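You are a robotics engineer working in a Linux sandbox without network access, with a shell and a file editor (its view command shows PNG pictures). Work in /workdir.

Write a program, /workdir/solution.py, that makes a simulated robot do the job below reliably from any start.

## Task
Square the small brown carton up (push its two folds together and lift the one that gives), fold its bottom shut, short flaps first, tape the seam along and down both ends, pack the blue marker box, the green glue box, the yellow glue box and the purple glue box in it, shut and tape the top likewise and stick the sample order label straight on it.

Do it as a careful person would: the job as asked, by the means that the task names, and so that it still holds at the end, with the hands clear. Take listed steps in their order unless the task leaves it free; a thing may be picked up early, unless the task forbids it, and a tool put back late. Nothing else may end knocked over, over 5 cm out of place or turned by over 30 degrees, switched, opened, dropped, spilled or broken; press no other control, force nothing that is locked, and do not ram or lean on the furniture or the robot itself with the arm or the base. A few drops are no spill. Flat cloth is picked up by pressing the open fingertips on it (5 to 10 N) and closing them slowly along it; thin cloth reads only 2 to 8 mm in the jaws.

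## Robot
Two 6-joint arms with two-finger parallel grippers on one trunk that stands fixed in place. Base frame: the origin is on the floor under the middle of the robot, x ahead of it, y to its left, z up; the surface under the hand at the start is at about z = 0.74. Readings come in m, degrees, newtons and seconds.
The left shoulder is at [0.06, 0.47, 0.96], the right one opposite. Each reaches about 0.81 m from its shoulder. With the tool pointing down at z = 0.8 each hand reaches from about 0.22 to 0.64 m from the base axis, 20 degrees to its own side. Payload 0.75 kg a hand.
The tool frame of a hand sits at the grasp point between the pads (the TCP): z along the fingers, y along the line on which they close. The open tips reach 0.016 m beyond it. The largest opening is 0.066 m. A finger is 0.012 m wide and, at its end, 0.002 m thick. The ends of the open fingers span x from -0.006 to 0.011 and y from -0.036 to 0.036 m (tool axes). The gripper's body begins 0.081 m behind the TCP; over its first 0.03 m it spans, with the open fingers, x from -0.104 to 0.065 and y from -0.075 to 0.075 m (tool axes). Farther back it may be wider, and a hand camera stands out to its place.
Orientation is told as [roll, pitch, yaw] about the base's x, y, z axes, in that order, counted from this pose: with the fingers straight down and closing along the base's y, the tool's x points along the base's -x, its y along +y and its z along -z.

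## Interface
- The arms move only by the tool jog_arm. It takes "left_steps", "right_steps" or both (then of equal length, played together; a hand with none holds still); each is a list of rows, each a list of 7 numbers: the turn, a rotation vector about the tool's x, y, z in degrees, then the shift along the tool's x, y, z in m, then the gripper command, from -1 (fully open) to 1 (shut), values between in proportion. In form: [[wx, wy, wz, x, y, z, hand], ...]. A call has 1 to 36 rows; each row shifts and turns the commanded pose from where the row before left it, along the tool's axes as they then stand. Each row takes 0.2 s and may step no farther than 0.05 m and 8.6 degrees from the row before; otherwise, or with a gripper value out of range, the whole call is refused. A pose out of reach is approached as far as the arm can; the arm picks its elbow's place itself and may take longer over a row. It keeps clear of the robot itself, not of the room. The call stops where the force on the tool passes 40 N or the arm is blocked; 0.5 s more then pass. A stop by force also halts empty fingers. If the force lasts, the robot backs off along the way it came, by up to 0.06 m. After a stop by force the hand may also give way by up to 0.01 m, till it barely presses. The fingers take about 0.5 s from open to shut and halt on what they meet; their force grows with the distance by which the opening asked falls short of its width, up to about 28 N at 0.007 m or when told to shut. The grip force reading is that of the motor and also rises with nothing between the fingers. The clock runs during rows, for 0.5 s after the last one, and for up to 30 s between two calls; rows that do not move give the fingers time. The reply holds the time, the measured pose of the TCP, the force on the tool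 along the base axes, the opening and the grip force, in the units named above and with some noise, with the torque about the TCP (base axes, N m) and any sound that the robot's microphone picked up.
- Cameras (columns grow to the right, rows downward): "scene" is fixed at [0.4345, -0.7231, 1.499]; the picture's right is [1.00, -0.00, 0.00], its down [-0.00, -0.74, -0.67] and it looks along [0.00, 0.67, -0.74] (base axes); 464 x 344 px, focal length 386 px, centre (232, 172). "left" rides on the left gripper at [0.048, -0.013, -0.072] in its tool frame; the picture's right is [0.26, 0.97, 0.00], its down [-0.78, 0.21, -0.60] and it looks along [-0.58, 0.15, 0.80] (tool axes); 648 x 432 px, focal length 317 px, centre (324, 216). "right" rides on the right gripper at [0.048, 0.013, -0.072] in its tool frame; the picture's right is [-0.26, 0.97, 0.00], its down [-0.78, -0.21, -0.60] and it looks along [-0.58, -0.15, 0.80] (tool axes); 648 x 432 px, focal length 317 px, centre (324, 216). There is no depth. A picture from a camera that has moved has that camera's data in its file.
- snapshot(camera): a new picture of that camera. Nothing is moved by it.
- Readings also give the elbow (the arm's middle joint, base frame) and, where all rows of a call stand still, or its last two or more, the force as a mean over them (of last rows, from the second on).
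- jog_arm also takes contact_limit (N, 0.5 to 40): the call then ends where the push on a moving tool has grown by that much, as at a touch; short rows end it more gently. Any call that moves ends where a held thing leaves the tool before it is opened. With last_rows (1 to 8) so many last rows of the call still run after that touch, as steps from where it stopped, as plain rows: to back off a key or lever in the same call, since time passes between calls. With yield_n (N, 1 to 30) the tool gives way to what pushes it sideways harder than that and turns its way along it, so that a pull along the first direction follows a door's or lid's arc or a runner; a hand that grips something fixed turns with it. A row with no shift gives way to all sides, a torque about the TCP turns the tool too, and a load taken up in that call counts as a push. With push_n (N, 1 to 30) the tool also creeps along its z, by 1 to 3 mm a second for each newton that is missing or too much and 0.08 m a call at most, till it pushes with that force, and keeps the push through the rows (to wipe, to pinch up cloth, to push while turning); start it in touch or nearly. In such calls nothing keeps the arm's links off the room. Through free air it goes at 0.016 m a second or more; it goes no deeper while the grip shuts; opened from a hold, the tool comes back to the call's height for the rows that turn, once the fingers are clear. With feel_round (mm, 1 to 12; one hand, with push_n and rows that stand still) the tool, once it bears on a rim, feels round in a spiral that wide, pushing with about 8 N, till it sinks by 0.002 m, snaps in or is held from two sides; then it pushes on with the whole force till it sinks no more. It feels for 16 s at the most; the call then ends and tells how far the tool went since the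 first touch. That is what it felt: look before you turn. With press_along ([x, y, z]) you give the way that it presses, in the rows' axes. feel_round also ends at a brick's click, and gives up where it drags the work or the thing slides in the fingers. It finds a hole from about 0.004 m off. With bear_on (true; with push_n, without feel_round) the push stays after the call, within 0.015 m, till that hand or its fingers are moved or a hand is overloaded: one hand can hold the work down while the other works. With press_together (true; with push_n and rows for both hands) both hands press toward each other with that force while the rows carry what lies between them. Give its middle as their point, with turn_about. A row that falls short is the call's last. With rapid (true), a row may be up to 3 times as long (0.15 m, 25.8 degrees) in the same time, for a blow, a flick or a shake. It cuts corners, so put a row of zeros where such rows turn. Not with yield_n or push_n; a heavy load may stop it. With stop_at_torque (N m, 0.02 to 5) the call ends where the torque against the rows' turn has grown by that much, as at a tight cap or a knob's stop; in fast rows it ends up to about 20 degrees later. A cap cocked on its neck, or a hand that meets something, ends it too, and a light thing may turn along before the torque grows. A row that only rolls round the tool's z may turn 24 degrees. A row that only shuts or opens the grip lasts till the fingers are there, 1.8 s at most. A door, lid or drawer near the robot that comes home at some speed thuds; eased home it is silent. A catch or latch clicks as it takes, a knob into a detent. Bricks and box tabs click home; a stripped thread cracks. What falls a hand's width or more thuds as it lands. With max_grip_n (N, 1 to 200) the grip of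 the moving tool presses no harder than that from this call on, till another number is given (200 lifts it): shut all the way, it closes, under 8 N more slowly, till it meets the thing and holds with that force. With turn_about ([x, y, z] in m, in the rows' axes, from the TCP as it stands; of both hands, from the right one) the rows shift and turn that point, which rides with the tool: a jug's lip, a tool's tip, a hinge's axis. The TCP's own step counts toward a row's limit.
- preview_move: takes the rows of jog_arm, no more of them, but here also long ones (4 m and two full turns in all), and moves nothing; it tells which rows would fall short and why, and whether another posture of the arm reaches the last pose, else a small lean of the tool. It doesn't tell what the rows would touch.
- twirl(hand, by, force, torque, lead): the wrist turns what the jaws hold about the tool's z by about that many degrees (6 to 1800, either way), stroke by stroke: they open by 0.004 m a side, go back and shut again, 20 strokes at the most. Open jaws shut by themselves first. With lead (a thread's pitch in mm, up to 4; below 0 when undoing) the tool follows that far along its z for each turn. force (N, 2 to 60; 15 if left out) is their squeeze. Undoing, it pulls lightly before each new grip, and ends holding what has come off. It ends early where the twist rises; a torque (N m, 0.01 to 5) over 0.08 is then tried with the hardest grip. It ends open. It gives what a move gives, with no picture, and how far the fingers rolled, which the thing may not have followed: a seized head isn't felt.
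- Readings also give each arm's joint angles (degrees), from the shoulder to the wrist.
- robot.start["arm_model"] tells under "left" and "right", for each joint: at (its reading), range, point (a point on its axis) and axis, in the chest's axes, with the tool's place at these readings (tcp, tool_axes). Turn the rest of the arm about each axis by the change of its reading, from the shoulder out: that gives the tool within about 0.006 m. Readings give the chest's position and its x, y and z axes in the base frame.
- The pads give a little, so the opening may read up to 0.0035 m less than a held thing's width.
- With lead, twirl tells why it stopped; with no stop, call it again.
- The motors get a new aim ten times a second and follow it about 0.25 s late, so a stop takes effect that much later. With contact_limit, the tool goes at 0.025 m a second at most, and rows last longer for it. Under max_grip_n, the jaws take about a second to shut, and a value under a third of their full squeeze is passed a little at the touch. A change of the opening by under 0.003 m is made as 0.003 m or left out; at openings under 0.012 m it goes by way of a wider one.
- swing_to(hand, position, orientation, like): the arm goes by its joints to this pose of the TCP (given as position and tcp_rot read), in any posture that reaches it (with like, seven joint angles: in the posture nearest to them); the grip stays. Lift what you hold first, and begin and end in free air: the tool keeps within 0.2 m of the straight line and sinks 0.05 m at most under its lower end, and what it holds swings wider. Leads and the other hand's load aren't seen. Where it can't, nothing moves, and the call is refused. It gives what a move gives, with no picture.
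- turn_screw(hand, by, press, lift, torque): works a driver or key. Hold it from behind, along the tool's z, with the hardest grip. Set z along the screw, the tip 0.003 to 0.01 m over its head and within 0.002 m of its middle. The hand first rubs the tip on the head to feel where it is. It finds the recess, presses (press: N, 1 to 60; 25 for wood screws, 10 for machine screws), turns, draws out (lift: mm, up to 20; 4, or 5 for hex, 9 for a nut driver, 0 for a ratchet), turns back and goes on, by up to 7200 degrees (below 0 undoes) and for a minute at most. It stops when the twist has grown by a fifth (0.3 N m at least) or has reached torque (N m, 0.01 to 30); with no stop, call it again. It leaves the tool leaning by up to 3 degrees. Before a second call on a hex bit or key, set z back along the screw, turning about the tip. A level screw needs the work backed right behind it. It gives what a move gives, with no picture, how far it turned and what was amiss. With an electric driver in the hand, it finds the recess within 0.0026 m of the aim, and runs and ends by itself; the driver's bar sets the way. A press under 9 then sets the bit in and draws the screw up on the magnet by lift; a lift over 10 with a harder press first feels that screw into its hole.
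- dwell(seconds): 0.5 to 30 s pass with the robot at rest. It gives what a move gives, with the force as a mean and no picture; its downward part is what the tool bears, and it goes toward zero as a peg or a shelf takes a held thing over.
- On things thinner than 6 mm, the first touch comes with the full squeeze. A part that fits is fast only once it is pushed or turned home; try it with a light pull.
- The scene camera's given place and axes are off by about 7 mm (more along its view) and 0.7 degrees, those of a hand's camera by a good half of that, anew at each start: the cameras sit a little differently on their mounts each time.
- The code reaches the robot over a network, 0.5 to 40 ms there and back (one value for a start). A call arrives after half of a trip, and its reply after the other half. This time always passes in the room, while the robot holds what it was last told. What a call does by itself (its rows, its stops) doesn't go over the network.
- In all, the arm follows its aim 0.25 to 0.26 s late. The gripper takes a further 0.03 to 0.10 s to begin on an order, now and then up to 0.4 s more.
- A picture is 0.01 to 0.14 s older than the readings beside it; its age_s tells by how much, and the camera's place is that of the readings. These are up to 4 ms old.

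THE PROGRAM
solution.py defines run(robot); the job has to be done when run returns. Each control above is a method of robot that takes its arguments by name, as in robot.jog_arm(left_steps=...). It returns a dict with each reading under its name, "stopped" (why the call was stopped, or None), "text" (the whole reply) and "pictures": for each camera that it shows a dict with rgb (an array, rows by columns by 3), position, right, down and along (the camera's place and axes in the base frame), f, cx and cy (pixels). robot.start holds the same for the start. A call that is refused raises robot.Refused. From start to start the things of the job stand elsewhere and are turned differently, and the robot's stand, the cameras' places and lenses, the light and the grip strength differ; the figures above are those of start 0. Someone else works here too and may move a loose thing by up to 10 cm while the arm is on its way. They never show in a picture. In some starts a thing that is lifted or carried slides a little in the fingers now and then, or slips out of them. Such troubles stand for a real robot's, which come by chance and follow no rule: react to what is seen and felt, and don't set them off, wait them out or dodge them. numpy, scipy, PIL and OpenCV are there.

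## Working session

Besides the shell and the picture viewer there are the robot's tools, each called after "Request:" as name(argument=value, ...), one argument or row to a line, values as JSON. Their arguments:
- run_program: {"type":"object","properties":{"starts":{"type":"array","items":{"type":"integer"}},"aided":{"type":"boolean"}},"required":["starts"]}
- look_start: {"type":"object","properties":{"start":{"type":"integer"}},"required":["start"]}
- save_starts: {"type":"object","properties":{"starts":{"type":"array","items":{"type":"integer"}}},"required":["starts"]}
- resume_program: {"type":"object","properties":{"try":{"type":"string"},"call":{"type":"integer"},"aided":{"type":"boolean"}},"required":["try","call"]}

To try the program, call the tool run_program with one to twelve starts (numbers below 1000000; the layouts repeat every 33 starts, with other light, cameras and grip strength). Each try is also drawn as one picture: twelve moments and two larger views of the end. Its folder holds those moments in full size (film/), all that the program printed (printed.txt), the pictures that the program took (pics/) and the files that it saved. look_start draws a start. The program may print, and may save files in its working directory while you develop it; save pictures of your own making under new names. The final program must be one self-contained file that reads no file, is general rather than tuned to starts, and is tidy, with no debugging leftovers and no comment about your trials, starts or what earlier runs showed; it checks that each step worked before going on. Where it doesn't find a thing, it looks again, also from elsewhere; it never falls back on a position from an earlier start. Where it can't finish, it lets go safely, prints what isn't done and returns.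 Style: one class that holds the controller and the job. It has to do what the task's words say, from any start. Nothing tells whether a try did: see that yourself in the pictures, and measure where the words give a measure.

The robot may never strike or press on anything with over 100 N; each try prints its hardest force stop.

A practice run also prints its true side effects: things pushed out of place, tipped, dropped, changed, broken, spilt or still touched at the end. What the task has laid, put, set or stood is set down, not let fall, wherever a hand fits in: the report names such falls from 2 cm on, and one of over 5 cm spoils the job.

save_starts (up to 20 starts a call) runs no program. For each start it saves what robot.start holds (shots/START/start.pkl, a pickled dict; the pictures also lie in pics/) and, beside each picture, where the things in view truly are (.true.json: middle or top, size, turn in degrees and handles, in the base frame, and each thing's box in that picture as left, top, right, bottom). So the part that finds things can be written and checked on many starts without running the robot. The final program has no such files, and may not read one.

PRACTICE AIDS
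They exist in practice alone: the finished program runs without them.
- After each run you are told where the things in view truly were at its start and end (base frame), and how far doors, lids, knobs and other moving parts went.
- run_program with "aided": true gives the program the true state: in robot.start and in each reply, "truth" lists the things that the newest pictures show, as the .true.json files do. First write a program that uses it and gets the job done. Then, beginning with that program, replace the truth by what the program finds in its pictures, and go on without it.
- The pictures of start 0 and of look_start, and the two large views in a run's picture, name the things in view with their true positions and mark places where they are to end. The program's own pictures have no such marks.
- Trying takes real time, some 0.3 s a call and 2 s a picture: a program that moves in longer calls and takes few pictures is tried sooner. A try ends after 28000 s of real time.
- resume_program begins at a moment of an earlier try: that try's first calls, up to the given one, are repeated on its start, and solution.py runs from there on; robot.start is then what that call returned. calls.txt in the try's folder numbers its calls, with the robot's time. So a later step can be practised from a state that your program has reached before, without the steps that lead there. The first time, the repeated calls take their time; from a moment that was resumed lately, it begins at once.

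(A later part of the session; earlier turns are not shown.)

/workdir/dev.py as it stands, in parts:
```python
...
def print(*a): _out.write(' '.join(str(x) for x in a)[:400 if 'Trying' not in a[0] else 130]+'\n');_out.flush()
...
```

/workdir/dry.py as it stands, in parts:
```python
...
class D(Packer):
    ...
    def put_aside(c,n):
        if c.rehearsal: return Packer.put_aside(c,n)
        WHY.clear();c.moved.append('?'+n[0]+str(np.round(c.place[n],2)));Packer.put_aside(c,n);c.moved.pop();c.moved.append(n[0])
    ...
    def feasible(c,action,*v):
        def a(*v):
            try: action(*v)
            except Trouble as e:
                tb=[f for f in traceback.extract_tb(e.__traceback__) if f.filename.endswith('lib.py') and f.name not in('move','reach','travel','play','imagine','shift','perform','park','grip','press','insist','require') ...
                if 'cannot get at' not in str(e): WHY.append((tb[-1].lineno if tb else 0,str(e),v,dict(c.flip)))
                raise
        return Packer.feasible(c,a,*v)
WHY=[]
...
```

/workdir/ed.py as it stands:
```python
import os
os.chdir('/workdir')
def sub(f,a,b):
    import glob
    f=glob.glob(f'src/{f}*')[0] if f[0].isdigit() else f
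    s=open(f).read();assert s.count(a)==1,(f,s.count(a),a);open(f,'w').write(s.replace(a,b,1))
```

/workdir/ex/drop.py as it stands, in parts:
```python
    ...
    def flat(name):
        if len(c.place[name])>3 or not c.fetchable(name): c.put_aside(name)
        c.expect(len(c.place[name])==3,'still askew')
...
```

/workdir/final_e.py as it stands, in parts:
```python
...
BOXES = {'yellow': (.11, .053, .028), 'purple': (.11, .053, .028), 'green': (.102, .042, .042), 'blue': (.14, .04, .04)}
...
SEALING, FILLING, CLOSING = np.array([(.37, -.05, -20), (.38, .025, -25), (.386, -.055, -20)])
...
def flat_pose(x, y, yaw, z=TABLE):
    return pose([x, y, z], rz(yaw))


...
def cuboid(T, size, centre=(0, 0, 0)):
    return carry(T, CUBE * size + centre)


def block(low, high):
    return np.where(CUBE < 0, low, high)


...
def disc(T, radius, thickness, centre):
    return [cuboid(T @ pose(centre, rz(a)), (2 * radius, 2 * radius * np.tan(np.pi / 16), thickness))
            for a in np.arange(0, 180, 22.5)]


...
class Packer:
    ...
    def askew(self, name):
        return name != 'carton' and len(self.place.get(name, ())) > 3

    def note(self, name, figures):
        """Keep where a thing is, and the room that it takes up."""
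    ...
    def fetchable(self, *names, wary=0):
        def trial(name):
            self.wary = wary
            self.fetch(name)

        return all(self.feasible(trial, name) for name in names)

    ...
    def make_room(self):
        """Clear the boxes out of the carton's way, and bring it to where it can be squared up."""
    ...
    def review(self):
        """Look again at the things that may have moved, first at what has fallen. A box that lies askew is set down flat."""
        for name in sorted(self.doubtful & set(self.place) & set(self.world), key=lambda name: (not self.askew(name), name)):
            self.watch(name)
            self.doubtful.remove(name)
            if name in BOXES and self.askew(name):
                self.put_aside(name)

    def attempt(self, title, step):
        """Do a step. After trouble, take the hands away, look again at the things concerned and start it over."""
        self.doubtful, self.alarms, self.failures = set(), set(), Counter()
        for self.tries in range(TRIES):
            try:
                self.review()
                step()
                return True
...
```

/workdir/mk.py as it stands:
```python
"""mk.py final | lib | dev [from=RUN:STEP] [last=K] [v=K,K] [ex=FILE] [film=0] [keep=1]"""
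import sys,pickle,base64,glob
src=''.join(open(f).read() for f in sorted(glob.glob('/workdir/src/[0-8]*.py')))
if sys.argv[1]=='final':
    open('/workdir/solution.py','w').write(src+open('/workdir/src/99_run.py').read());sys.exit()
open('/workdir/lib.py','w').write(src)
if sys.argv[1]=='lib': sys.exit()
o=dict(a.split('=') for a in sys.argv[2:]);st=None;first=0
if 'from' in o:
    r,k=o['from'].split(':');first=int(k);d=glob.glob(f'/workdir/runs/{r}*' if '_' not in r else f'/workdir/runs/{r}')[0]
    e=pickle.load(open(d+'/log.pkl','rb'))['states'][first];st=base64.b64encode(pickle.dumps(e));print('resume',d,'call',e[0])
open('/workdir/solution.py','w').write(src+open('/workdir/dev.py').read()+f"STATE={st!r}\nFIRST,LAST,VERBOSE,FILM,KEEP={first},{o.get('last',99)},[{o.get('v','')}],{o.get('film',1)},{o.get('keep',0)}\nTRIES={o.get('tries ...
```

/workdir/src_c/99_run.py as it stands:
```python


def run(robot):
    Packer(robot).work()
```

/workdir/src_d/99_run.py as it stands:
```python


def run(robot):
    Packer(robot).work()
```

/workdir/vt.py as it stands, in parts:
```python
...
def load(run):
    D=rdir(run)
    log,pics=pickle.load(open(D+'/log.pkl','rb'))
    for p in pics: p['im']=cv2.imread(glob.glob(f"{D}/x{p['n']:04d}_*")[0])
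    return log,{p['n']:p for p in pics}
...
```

View /workdir/v/a.png

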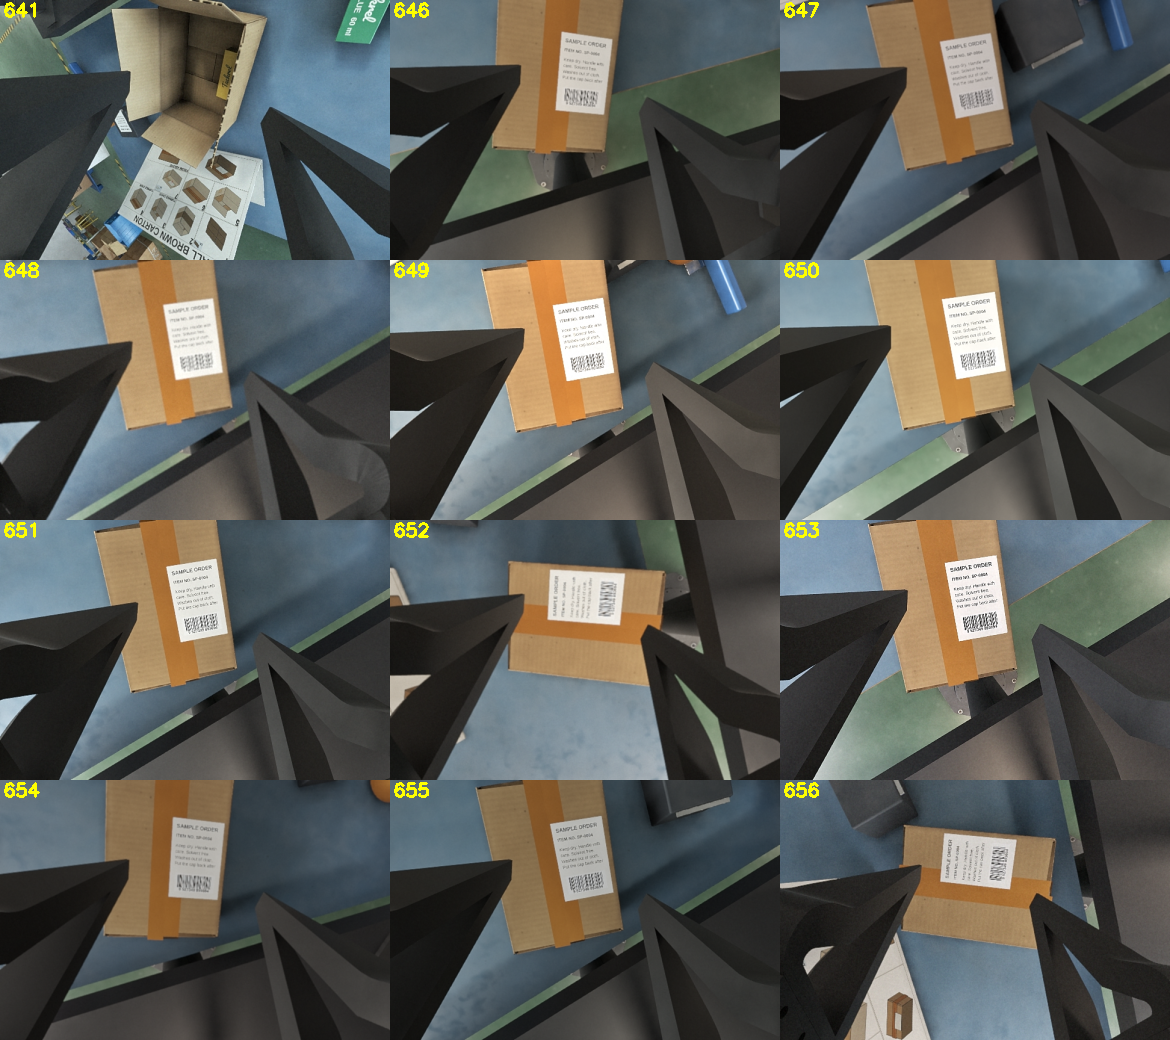

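View /workdir/runs/164_start641/film.png

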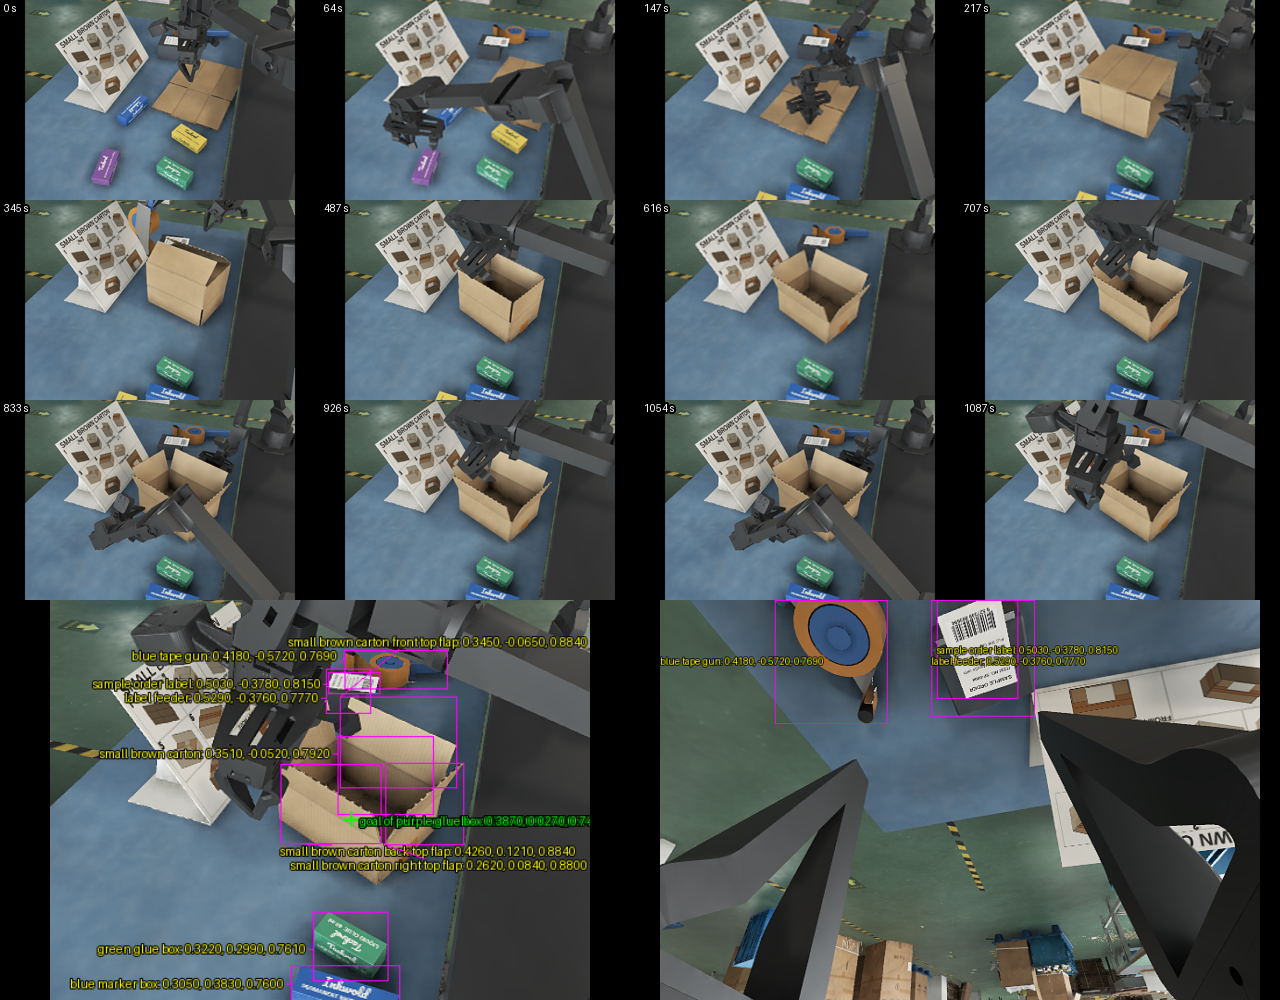

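```bash
cd /workdir; python3 - <<'E'
from PIL import Image, ImageDraw
n=['341_left','343_left','345_left','363_left','364_right','365_scene','378_scene','388_left','389_right']
import os
print([f for f in sorted(os.listdir('runs/164_start641/pics')) if f.endswith('png') and 330<int(f.split('_')[0])<392])
W,H=520,346
im=Image.new('RGB',(W*3,H*3))
for i,k in enumerate(n):
    p=Image.open(f'runs/164_start641/pics/{k}.png').convert('RGB').resize((W,H)); ImageDraw.Draw(p).text((4,4),k,fill='yellow'); im.paste(p,(i%3*W,i//3*H))
im.save('v/b.png')
E
sed -n 310,375p runs/164_start641/calls.txt | tr '\n' ';' | cut -c1-2500; ls runs/164_start641 runs/164_start641/film
```

```text
['333_left.png', '341_left.png', '343_left.png', '345_left.png', '363_left.png', '364_right.png', '365_scene.png', '378_scene.png', '388_left.png', '389_right.png', '390_scene.png']
310 587.6 s snapshot;311 589.0 s jog_arm;312 589.0 s snapshot;313 591.8 s jog_arm;314 593.9 s jog_arm;315 596.1 s jog_arm;316 598.0 s jog_arm;317 599.7 s jog_arm;318 601.0 s jog_arm;319 602.6 s jog_arm;320 604.1 s jog_arm;321 605.4 s jog_arm;322 607.0 s jog_arm;323 608.5 s jog_arm;324 616.2 s jog_arm;325 618.8 s jog_arm;326 619.5 s swing_to;327 624.6 s jog_arm;328 625.4 s swing_to;329 625.4 s snapshot;330 625.4 s snapshot;331 625.7 s snapshot;332 630.0 s jog_arm;333 631.7 s jog_arm;334 633.0 s jog_arm;335 634.5 s jog_arm;336 636.1 s jog_arm;337 637.4 s jog_arm;338 671.9 s jog_arm;339 676.3 s jog_arm;340 684.1 s jog_arm;341 685.8 s jog_arm;342 687.1 s jog_arm;343 687.1 s snapshot;344 689.1 s jog_arm;345 690.6 s jog_arm;346 692.0 s jog_arm;347 693.5 s jog_arm;348 695.5 s jog_arm;349 697.1 s jog_arm;350 700.0 s jog_arm;351 704.3 s jog_arm;352 706.4 s jog_arm;353 706.4 s snapshot;354 706.4 s snapshot;355 706.5 s snapshot;356 710.4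 s jog_arm;357 712.1 s jog_arm;358 713.4 s jog_arm;359 714.9 s jog_arm;360 716.5 s jog_arm;361 718.0 s jog_arm;362 718.9 s jog_arm;363 718.9 s snapshot;364 719.0 s snapshot;365 719.0 s snapshot;366 751.4 s jog_arm;367 753.7 s jog_arm;368 758.3 s jog_arm;369 760.0 s jog_arm;370 760.0 s snapshot;371 762.0 s jog_arm;372 763.5 s jog_arm;373 764.9 s jog_arm;374 766.4 s jog_arm;375 768.3 s jog_arm;
runs/164_start641:
calls.txt
film
film.png
pics
printed.txt
solution.py

runs/164_start641/film:
00_0s.png
01_64s.png
02_147s.png
03_217s.png
04_345s.png
05_487s.png
06_616s.png
07_707s.png
08_833s.png
09_926s.png
10_1054s.png
11_1087s.png
```

View /workdir/v/b.png

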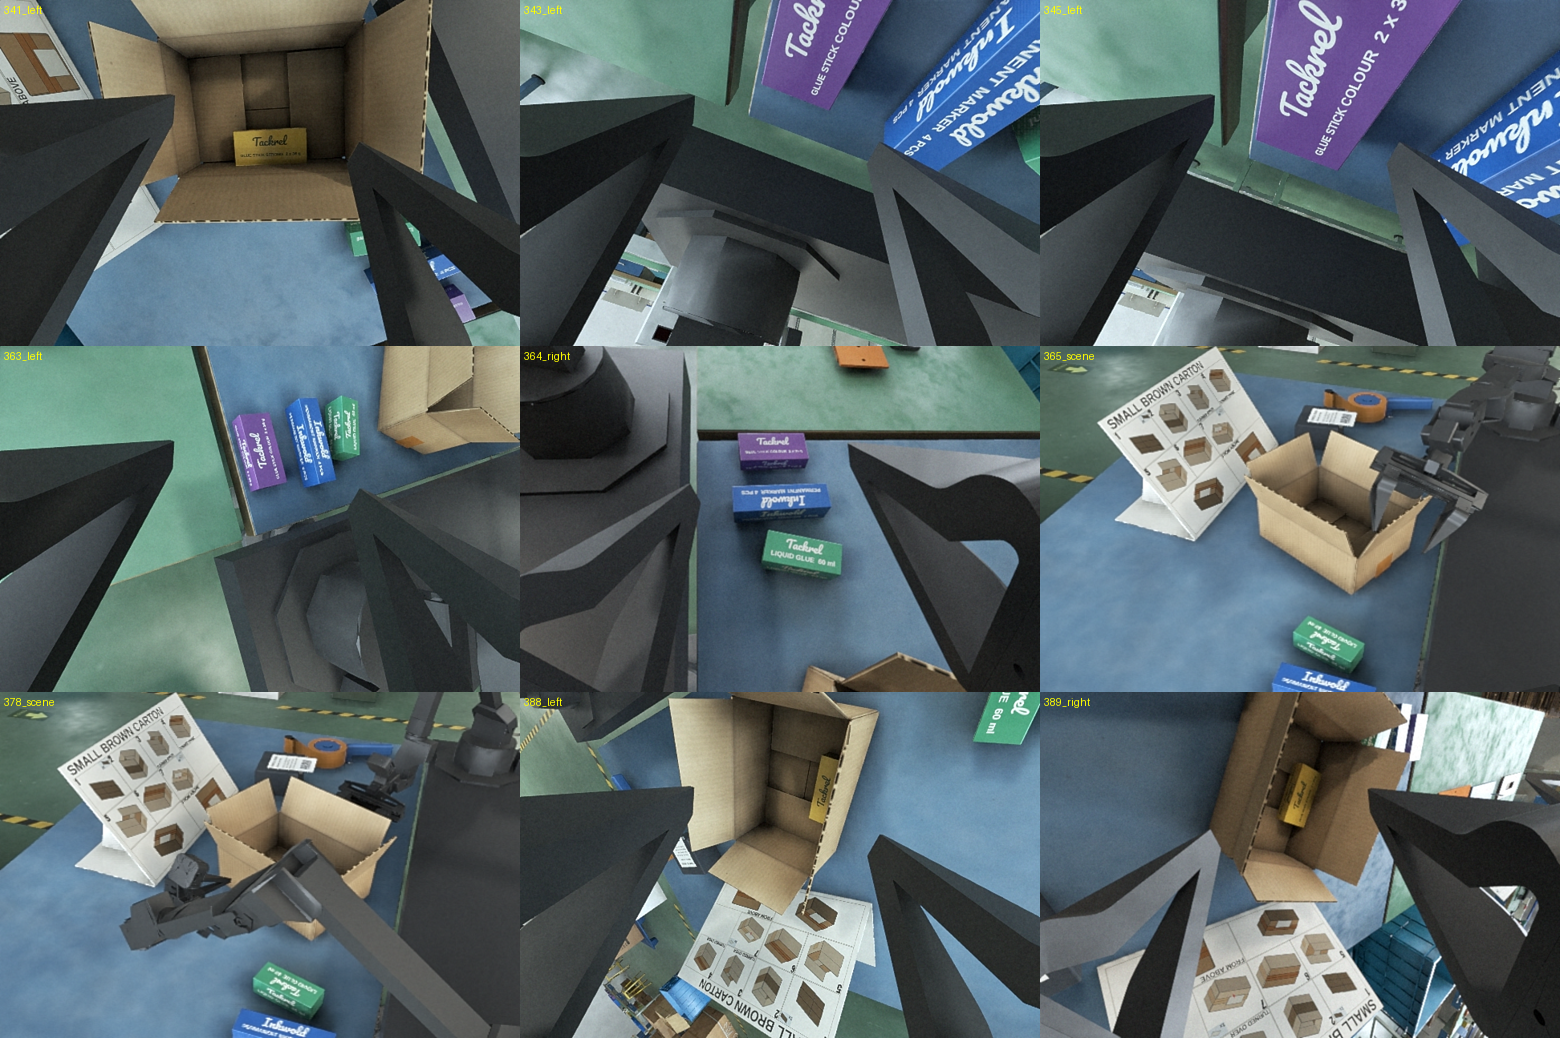

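```bash
cd /workdir; python3 mk.py lib; cat dry.py; cmp solution.py final_e.py && echo same; ls shots | tr '\n' ' ' | cut -c1-600; python3 - <<'E'
import json
for k in ['345_left','363_left','364_right']:
    print(json.load(open(f'runs/164_start641/pics/{k}.json')))
E
ls runs | grep -E "start(14|47|80|113|146|179|212|245|278|311|344|377|410|509|542|575|608)$" | tr '\n' ' '
```

```text
"""kinematic dry run of the whole job on layouts; everything goes as foreseen"""
import lib,sys,json,glob,pickle,time,traceback,os
from lib import *
np.set_printoptions(precision=3,suppress=True,linewidth=220)
def layout(s):
    T={}
    for f in glob.glob(f'shots/{s}/pics/*.true.json'):
        for t in json.load(open(f))['things']: T[t['name']]=t
    for f in glob.glob(f'runs/065_start{s}/views.pkl'): T.update(pickle.load(open(f,'rb'))[1])
    if os.path.exists('layouts.pkl'): T.update(pickle.load(open('layouts.pkl','rb')).get(s,{}).get('T',{}))
    return T
from t_v import truth
class D(Packer):
    def __init__(c,s):
        Packer.__init__(c,SimpleNamespace(start={h+k:v for h in HANDS for k,v in(('_tcp_rot',[0,0,0]),('_position',[0,0,0]),('_joint angles',[0]*7),('_finger_gap',.005))}))
        c.goal={h:REST for h in HANDS};T=layout(s);c.why={};c.adrift={h:False for h in HANDS};c.moved=[]
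        c.mount={h:pose([.048,-.013*SIDE[h],-.072],frame([-.58,.15*SIDE[h],.8],[.26*SIDE[h],.97,0])) for h in HANDS}
        for n in('carton','gun','label',*BOXES):
            try: f=truth(T,n)
            except (IndexError,KeyError):
                if n!='gun': raise Trouble('no '+n)
                f=np.array([.45,-.58,0])
            if n in('label','gun'): f[2]=wrap(f[2],180)
            c.note(n,np.r_[f,2,0,0,0,0] if n=='carton' else f)
        P=np.vstack([np.vstack(c.world[n]) for n in c.world if n in c.place and n!='gun'])
        dy=np.clip(c.place['carton'][1]+.085,-.1,.12)
        c.home=dict(c.place);c.table=block([P[:,0].min()-.03,-.7,0],[.8,max(P[:,1].max()+.01,.47),1]);c.world['leaflet']=[cuboid(flat_pose(max(.62,c.place['carton'][0]+.25),0,0)@pose(R=ry(35)),(.03,.5,.34),(.01,0,.17))]
        L=pickle.load(open('layouts.pkl','rb')).get(s) if os.path.exists('layouts.pkl') else None
        if os.path.exists(f'/tmp/sv{s}.pkl'): L=pickle.load(open(f'/tmp/sv{s}.pkl','rb'))
        if L: c.table=L['table'];c.world['leaflet']=L['world']['leaflet']
    def survey(c): pass
    def call(c,*a,**k): pass
    def expect(c,good,t):
        if 'no room' in t and not good: raise Trouble(t)
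    def joints(c,h): return c.goal[h]
    def tool(c,h): return c.target(h)
    def confirm(c,*a): pass
    def inspect(c,*a,**k): return True
    def find_label(c): c.park(RIGHT);return np.zeros(3)
    def look_inside(c,n):
        if not c.rehearsal: c.gap[LEFT]=OPEN;c.travel({LEFT:c.vantage(LEFT,c.rim()[:3,3],np.array([-.02,.03,.33]))})
        c.seen=getattr(c,'seen',0)+(not c.rehearsal)
        return .03 if c.seen>4 and n=='purple' else PACKING[n][0][0],.03 if c.seen>1 and not c.rehearsal else .0135
    def route(c,h,end,k):
        d=c.clearance(h,end)
        if d<.012: c.moved.append(f'T{c.title[:14]}{h[0]}{d*1e3:.0f}')
        return Packer.route(c,h,end,k)
    def picture(c,h): pass
    def align_scene(c): pass
    def feel_table(c): pass
    def recognise(c,*a): return True
    def slide(c,g):
        if not c.rehearsal: c.moved.append('slide'+c.title[:9]+str(np.round(g,3)))
        Packer.slide(c,g)
    def put_aside(c,n):
        if c.rehearsal: return Packer.put_aside(c,n)
        WHY.clear();c.moved.append('?'+n[0]+str(np.round(c.place[n],2)));Packer.put_aside(c,n);c.moved.pop();c.moved.append(n[0])
    def pick(c,n,*g):
        if not c.rehearsal and (len(g)>3 and (g[0]%180 or g[2] or g[3] or not 0<g[1]<30)): c.moved.insert(0,n[0]+str(g).replace(' ',''))
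        Packer.pick(c,n,*g)
    def tow(c,n,*g):
        if not c.rehearsal: c.moved.insert(0,'TOW'+n[0]+str(np.round(g,2)))
        Packer.tow(c,n,*g)
    def probe(c,m): c.move(m,speed=.08)
    def play(c,paths,hold=1,gaps=None,pushes=None,**o):
        if c.rehearsal: return c.imagine(paths,gaps or {})
        c.gap.update(gaps or {})
        for h in paths: c.goal[h]=paths[h][-1]
    def joints(c,h): return getattr(c,'goal',{h:REST})[h]
    def imagine(c,paths,gaps):
        try: Packer.imagine(c,paths,gaps)
        except Trouble as e:
            x=''
            for h in paths:
                q=np.array(paths[h])
                if h in str(e) and 'limits' in str(e): x='torque' if c.strength(h,q).min()<0 else str(np.round(q[np.minimum(leeway(q)-2.5,np.abs(q[:,4])-10).argmin()]))
                if h in str(e) and 'touch' in str(e):
                    ce,r=c.body(h,q);x=str({n:(float(round(d.min(),3)),int(d.min(0).argmin())-len(r)) for n in c.world if n not in c.touching for d in [distance(ce,c.world[n])-r] if d.min()<.001})
            raise Trouble(str(e)+' '+x)
    def feasible(c,action,*v):
        def a(*v):
            try: action(*v)
            except Trouble as e:
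                tb=[f for f in traceback.extract_tb(e.__traceback__) if f.filename.endswith('lib.py') and f.name not in('move','reach','travel','play','imagine','shift','perform','park','grip','press','insist','require')]
                if 'cannot get at' not in str(e): WHY.append((tb[-1].lineno if tb else 0,str(e),v,dict(c.flip)))
                raise
        return Packer.feasible(c,a,*v)
WHY=[]
SRC=open('lib.py').read().split('\n')
def go(s,verbose=6,start=None,stop=None):
    t0=time.time()
    try: c=D(s)
    except Trouble as e: return f'{s} {e}'
    o=f'{s:2d} '
    for title,step in c.steps().items():
        WHY.clear();c.title=title
        try: step()
        except Trouble as e:
            o+=f'{c.moved} FAIL {title}: {e}';seen=set()
            for l,w,v,fl in sorted(WHY,key=lambda w:-w[0]):
                if (l,w[:22]) not in seen and len(seen)<verbose: seen.add((l,w[:22]));o+=f'\n      {SRC[l-1].strip()[:70]} | {w} {list(fl.values())}'
            return o
        if title in('make room','fold the short bottom flaps','fold the short top flaps'): o+='%.2f,%.2f,%.0f '%tuple(c.place['carton'][:3])
    return o+' '.join(c.moved)+' ok %.0fs'%(time.time()-t0)
if __name__=='__main__':
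    from multiprocessing import Pool
    S=[int(a) for a in sys.argv[1:]] or range(33)
    with Pool(2) as p:
        ok=[]
        for o in p.imap(partial(go,verbose=6 if len(S)<4 else 2),S):
            if ' ok ' in o and len(S)>8 and 'slide' not in o and '(' not in o and 'TOW' not in o: ok.append(o[:2]+'/'+o.split()[-1])
            else: print(o,flush=True)
        print('ok',*ok)
same
0 1 10 11 12 13 14 15 16 17 18 19 2 20 21 22 23 24 25 26 27 28 29 3 30 31 32 4 415 5 500 501 502 503 504 505 506 507 508 509 510 511 512 513 514 515 516 517 518 519 520 521 522 523 524 525 526 527 528 529 530 531 532 533 534 535 536 537 538 539 540 541 542 543 544 545 546 547 548 549 550 551 552 553 554 555 556 557 558 559 560 561 562 563 564 565 566 567 568 569 570 571 572 573 574 575 576 577 578 6 7 8 9 
{'position': [0.3783, 0.4812, 0.8624], 'right': [0.1995, -0.9406, -0.2745], 'down': [-0.5275, -0.3392, 0.7789], 'along': [-0.8258, -0.0106, -0.5639], 'f': 316.8, 'cx': 324.0, 'cy': 216.0, 'age_s': 0.038}
{'position': [0.2279, 0.7013, 1.0948], 'right': [-0.2573, -0.8474, 0.4644], 'down': [-0.9614, 0.2731, -0.0343], 'along': [-0.0978, -0.4553, -0.885], 'f': 316.8, 'cx': 324.0, 'cy': 216.0, 'age_s': 0.023}
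{'position': [0.2428, 0.2136, 1.0979], 'right': [0.9866, -0.15, 0.0645], 'down': [-0.1058, -0.8885, -0.4465], 'along': [0.1242, 0.4337, -0.8924], 'f': 316.8, 'cx': 324.0, 'cy': 216.0, 'age_s': 0.023}
097_start113 119_start212 124_start311 141_start344 144_start410 154_start608 155_start608 
```

```bash
cd /workdir; cat > /tmp/t641.py <<'E'
import sys; sys.path.insert(0,'/workdir')
from dry import *
from collections import Counter
s=641%33
c=D(s); print('table',c.table.min(0),c.table.max(0))
c.title='x'
c.world['beside']=[block([0,c.table[:,1].max()+.03,0],[2,2,.8])]
c.make_room(); print(c.moved,{n:c.place[n] for n in BOXES})
c.stance='upright';c.note('carton',[*FILLING,90,-20,-20,-20,-20]);del c.world['yellow']
c.note('blue',[.305,.383,180]);c.note('green',[.322,.299,-16])
for x,y,a in [(.30,.46,180),(.29,.47,180),(.29,.47,175),(.29,.47,185),(.28,.47,180),(.28,.46,180),(.29,.455,180),(.30,.48,180)]:
    c.note('purple',[x,y,a]);WHY.clear();t=time.time()
    f=c.fetchable('purple');w=Counter(w[1][:70] for w in WHY).most_common(3)
    print(x,y,a,f,'' if f else w,flush=True)
    if not f:
        WHY.clear();g=c.feasible(c.put_aside,'purple');print('   aside',g,Counter(w[1][:60] for w in WHY).most_common(4),'%.0f s'%(time.time()-t),flush=True)
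E
OMP_NUM_THREADS=1 timeout 150 python3 /tmp/t641.py
```

```text
table [ 0.18 -0.74  0.  ] [0.8  0.52 1.  ]
['p', 'y', 'b'] {'yellow': array([  0.38,   0.46, -90.  ]), 'purple': array([  0.3 ,   0.46, -90.  ]), 'green': array([  0.32,   0.3 , -16.  ]), 'blue': array([  0.48,   0.44, -90.  ])}
0.3 0.46 180 True 
0.29 0.47 180 True 
0.29 0.47 175 True 
0.29 0.47 185 True 
0.28 0.47 180 True 
0.28 0.46 180 True 
0.29 0.455 180 True 
0.3 0.48 180 True 
```

```bash
cd /workdir; python3 - <<'E'
from PIL import Image
a=Image.open('runs/164_start641/pics/363_left.png').convert('RGB').crop((230,20,470,200)).resize((720,540),Image.LANCZOS)
b=Image.open('runs/164_start641/pics/364_right.png').convert('RGB').crop((210,70,450,250)).resize((720,540),Image.LANCZOS)
im=Image.new('RGB',(1440,540));im.paste(a,(0,0));im.paste(b,(720,0));im.save('v/b.png')
E
sed -n 296,312p runs/164_start641/calls.txt | tr '\n' ';'; grep -n "def fit" -A42 src/08_vision.py
```

```text
296 556.8 s jog_arm;297 558.6 s jog_arm;298 559.7 s jog_arm;299 562.6 s jog_arm;300 565.8 s jog_arm;301 565.8 s snapshot;302 568.8 s jog_arm;303 571.1 s jog_arm;304 572.7 s jog_arm;305 574.4 s jog_arm;306 577.1 s jog_arm;307 580.1 s jog_arm;308 580.1 s snapshot;309 587.6 s jog_arm;310 587.6 s snapshot;311 589.0 s jog_arm;312 589.0 s snapshot;127:def fit(views, shape, figures, spread, reach=.03):
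128-    """Figures under which a shape's outline lies on the edges of its colours, the share of it that does, and how much."""
129-    prior, figures, steps = figures, np.array(figures, float), np.arange(-13, 14)
130-    for reach in np.r_[np.geomspace(reach, .005, 7), .005, .005]:
131-        shapes = [shape(figures + e) for e in np.vstack([0 * figures, np.diag(spread) / 100])]
132-        H, g = np.eye(len(figures)), (prior - figures) / spread
133-        right = wrong = 0
134-        for view, colour in product(views, shapes[0]):
135-            pixels = project(view, np.array([s[colour] for s in shapes]))
136-            weights, normals = outline(pixels[0], view.rgb.shape[:2])
137-            if not len(weights):
138-                continue
139-            pixels = weights @ pixels.reshape(len(shapes), -1, 3)
140-            points, scale = pixels[0, :, :2], 1 / (weights @ (view.f / project(view, np.vstack(shapes[0][colour]))[:, 2]))
141-            pitch = np.maximum(1, reach / scale / 10)
142-            profile = sample(odds(view, colour), points[:, None] + (pitch[:, None] * steps)[..., None] * normals[:, None])
143-            windows = np.lib.stride_tricks.sliding_window_view(profile, 7, axis=1)
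144-            inner, outer = windows[..., :3].mean(-1), -windows[..., 4:].mean(-1)
145-            best = np.arange(len(points)), (np.minimum(np.minimum(inner, outer), .8) - .02 * np.abs(steps[3:-3])).argmax(1)
146-            miss = (steps[3:-3][best[1]] + windows[best][:, 2:5].sum(1) / 2) * pitch * scale
147-            edge, noise = np.minimum(inner, outer)[best] > .4, .0007 + scale
148-            weight = edge / (noise ** 2 + reach ** 2 / 16 + miss ** 2) / 6
149-            J = np.sum((pixels[1:, :, :2] - points) * normals, -1) * scale * 100
150-            H, g = H + J * weight @ J.T, g + J @ (weight * miss)
151-            on = edge & (np.abs(miss) < .001 + 1.5 * noise)
152-            right, wrong = right + on.sum(), wrong + np.sum(~on & ((inner[:, 8] < -.5) | (outer[:, 12] < -.5)))
153-        figures = figures + np.linalg.solve(H, g) * spread
154-    return SimpleNamespace(figures=figures, share=right / (right + wrong + 1), count=right, wrong=wrong,
155-                           doubt=np.sqrt(np.diag(np.linalg.inv(H))) * spread)
156-
157-
158-def levelling(views, things):
159-    """The small motion of the whole picture of the room that puts things, given as shape and figures, on the table."""
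160-    def raised(shape, f):
161-        return {colour: np.array(parts) + f[3] * Z for colour, parts in shape(f[:3]).items()}
162-
163-    fits = [fit(views, partial(raised, shape), np.r_[figures, 0], np.array([.05, .05, 20, .01]), .015) for shape, figures in things]
164-    x, y, _, z = np.array([f.figures for f in fits]).T
165-    doubt = np.array([.0008 + f.doubt[3] for f in fits])
166-    height, along, across = np.linalg.lstsq(np.vstack([np.c_[np.ones(len(x)), x - .45, y] / doubt[:, None], np.diag([0, 200, 100])]),
167-                                            np.r_[z / doubt, 0, 0, 0], rcond=None)[0]
168-    return turned(pose(-height * Z), np.degrees([-across, along, 0]), np.array([.45, 0, TABLE]))
169-
```

View /workdir/v/b.png

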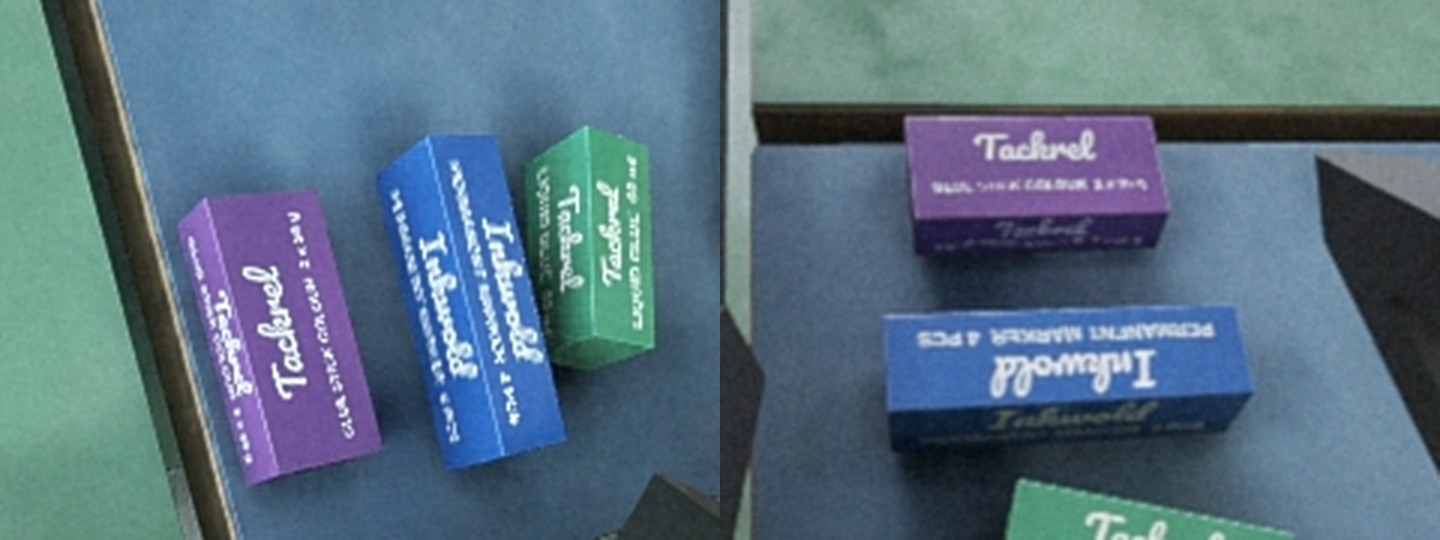

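```bash
cd /workdir; python3 - <<'E'
from ed import *
sub('80', '''            if name in BOXES and self.askew(name):
                self.put_aside(name)
''', '''            if name in BOXES and self.askew(name):
                self.lay_flat(name)

    def lay_flat(self, name):
        """Set a fallen box down flat. If it seems to lie so that no grasp would fit, go for it as for one that lies flat."""
        if self.feasible(self.put_aside, name):
            self.put_aside(name)
        else:
            self.note(name, self.place[name][:3])
''')
sub('80', '''"""Look again at the things that may have moved, first at what has fallen. A box that lies askew is set down flat."""''', '''"""Look again at the things that may have moved, first at what has fallen."""''')
E
python3 mk.py lib; cat > /tmp/t641.py <<'E'
import sys; sys.path.insert(0,'/workdir')
from dry import *
from collections import Counter
import copy
s=641%33
for lean in [(-.008,0,0),(-.004,0,8),(-.012,3,-6),(.008,0,0),(.018,0,35)]:
    c=D(s)
    c.title='x'
    c.table=block([.18,-.74,0],[.8,.50,1])
    c.world['beside']=[block([0,c.table[:,1].max()+.03,0],[2,2,.8])]
    c.zones=[cuboid(flat_pose(*FILLING), (.14, .3, .1), .14 * Y), *disc(flat_pose(*FILLING), .175, .1, (0, 0, 0))]
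    c.stance='upright';c.note('carton',[*FILLING,90,-20,-20,-20,-20]);del c.world['yellow']
    c.note('blue',[.305,.383,180]);c.note('green',[.322,.299,-16])
    c.note('purple',[.295,.465,180,*lean]);WHY.clear();t=time.time()
    g=c.feasible(c.put_aside,'purple');print(lean,'aside feasible',g,'%.1f s'%(time.time()-t),Counter(w[1][:60] for w in WHY).most_common(2),flush=True)
    c.doubtful={'purple'};c.tries=1;c.review();print('   after review',c.place['purple'],'fetchable',c.fetchable('purple'),flush=True)
E
OMP_NUM_THREADS=1 timeout 120 python3 /tmp/t641.py
```

```text
(-0.008, 0, 0) aside feasible True 1.6 s [('the place is out of reach', 94), ('the left arm would touch something {}', 47)]
   after review [  0.44   0.44 -90.  ] fetchable True
(-0.004, 0, 8) aside feasible True 1.4 s [('the place is out of reach', 88), ("the left arm would touch something {'beside': (-0.008, -20)}", 28)]
   after review [0.4  0.46 0.  ] fetchable True
(-0.012, 3, -6) aside feasible False 2.6 s [('the left arm would touch something {}', 178), ('the place is out of reach', 130)]
   after review [  0.29   0.47 180.  ] fetchable True
(0.008, 0, 0) aside feasible True 1.3 s [('the place is out of reach', 86), ("the left arm would touch something {'beside': (-0.008, -20)}", 28)]
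   after review [0.4  0.46 0.  ] fetchable True
(0.018, 0, 35) aside feasible False 2.7 s [("the left arm would touch something {'beside': (-0.009, -22)}", 81), ("the left arm would touch something {'beside': (-0.005, -23)}", 77)]
   after review [  0.29   0.47 180.  ] fetchable True
```

```bash
cd /workdir; python3 mk.py final; diff solution.py final_e.py; python3 -m py_compile solution.py && cp solution.py final_f.py; awk 'length>140' solution.py; pgrep -fa python | head
```

```text
1977c1977
<         """Look again at the things that may have moved, first at what has fallen."""
---
>         """Look again at the things that may have moved, first at what has fallen. A box that lies askew is set down flat."""
1982,1989c1982
<                 self.lay_flat(name)
< 
<     def lay_flat(self, name):
<         """Set a fallen box down flat. If it seems to lie so that no grasp would fit, go for it as for one that lies flat."""
<         if self.feasible(self.put_aside, name):
<             self.put_aside(name)
<         else:
<             self.note(name, self.place[name][:3])
---
>                 self.put_aside(name)
```

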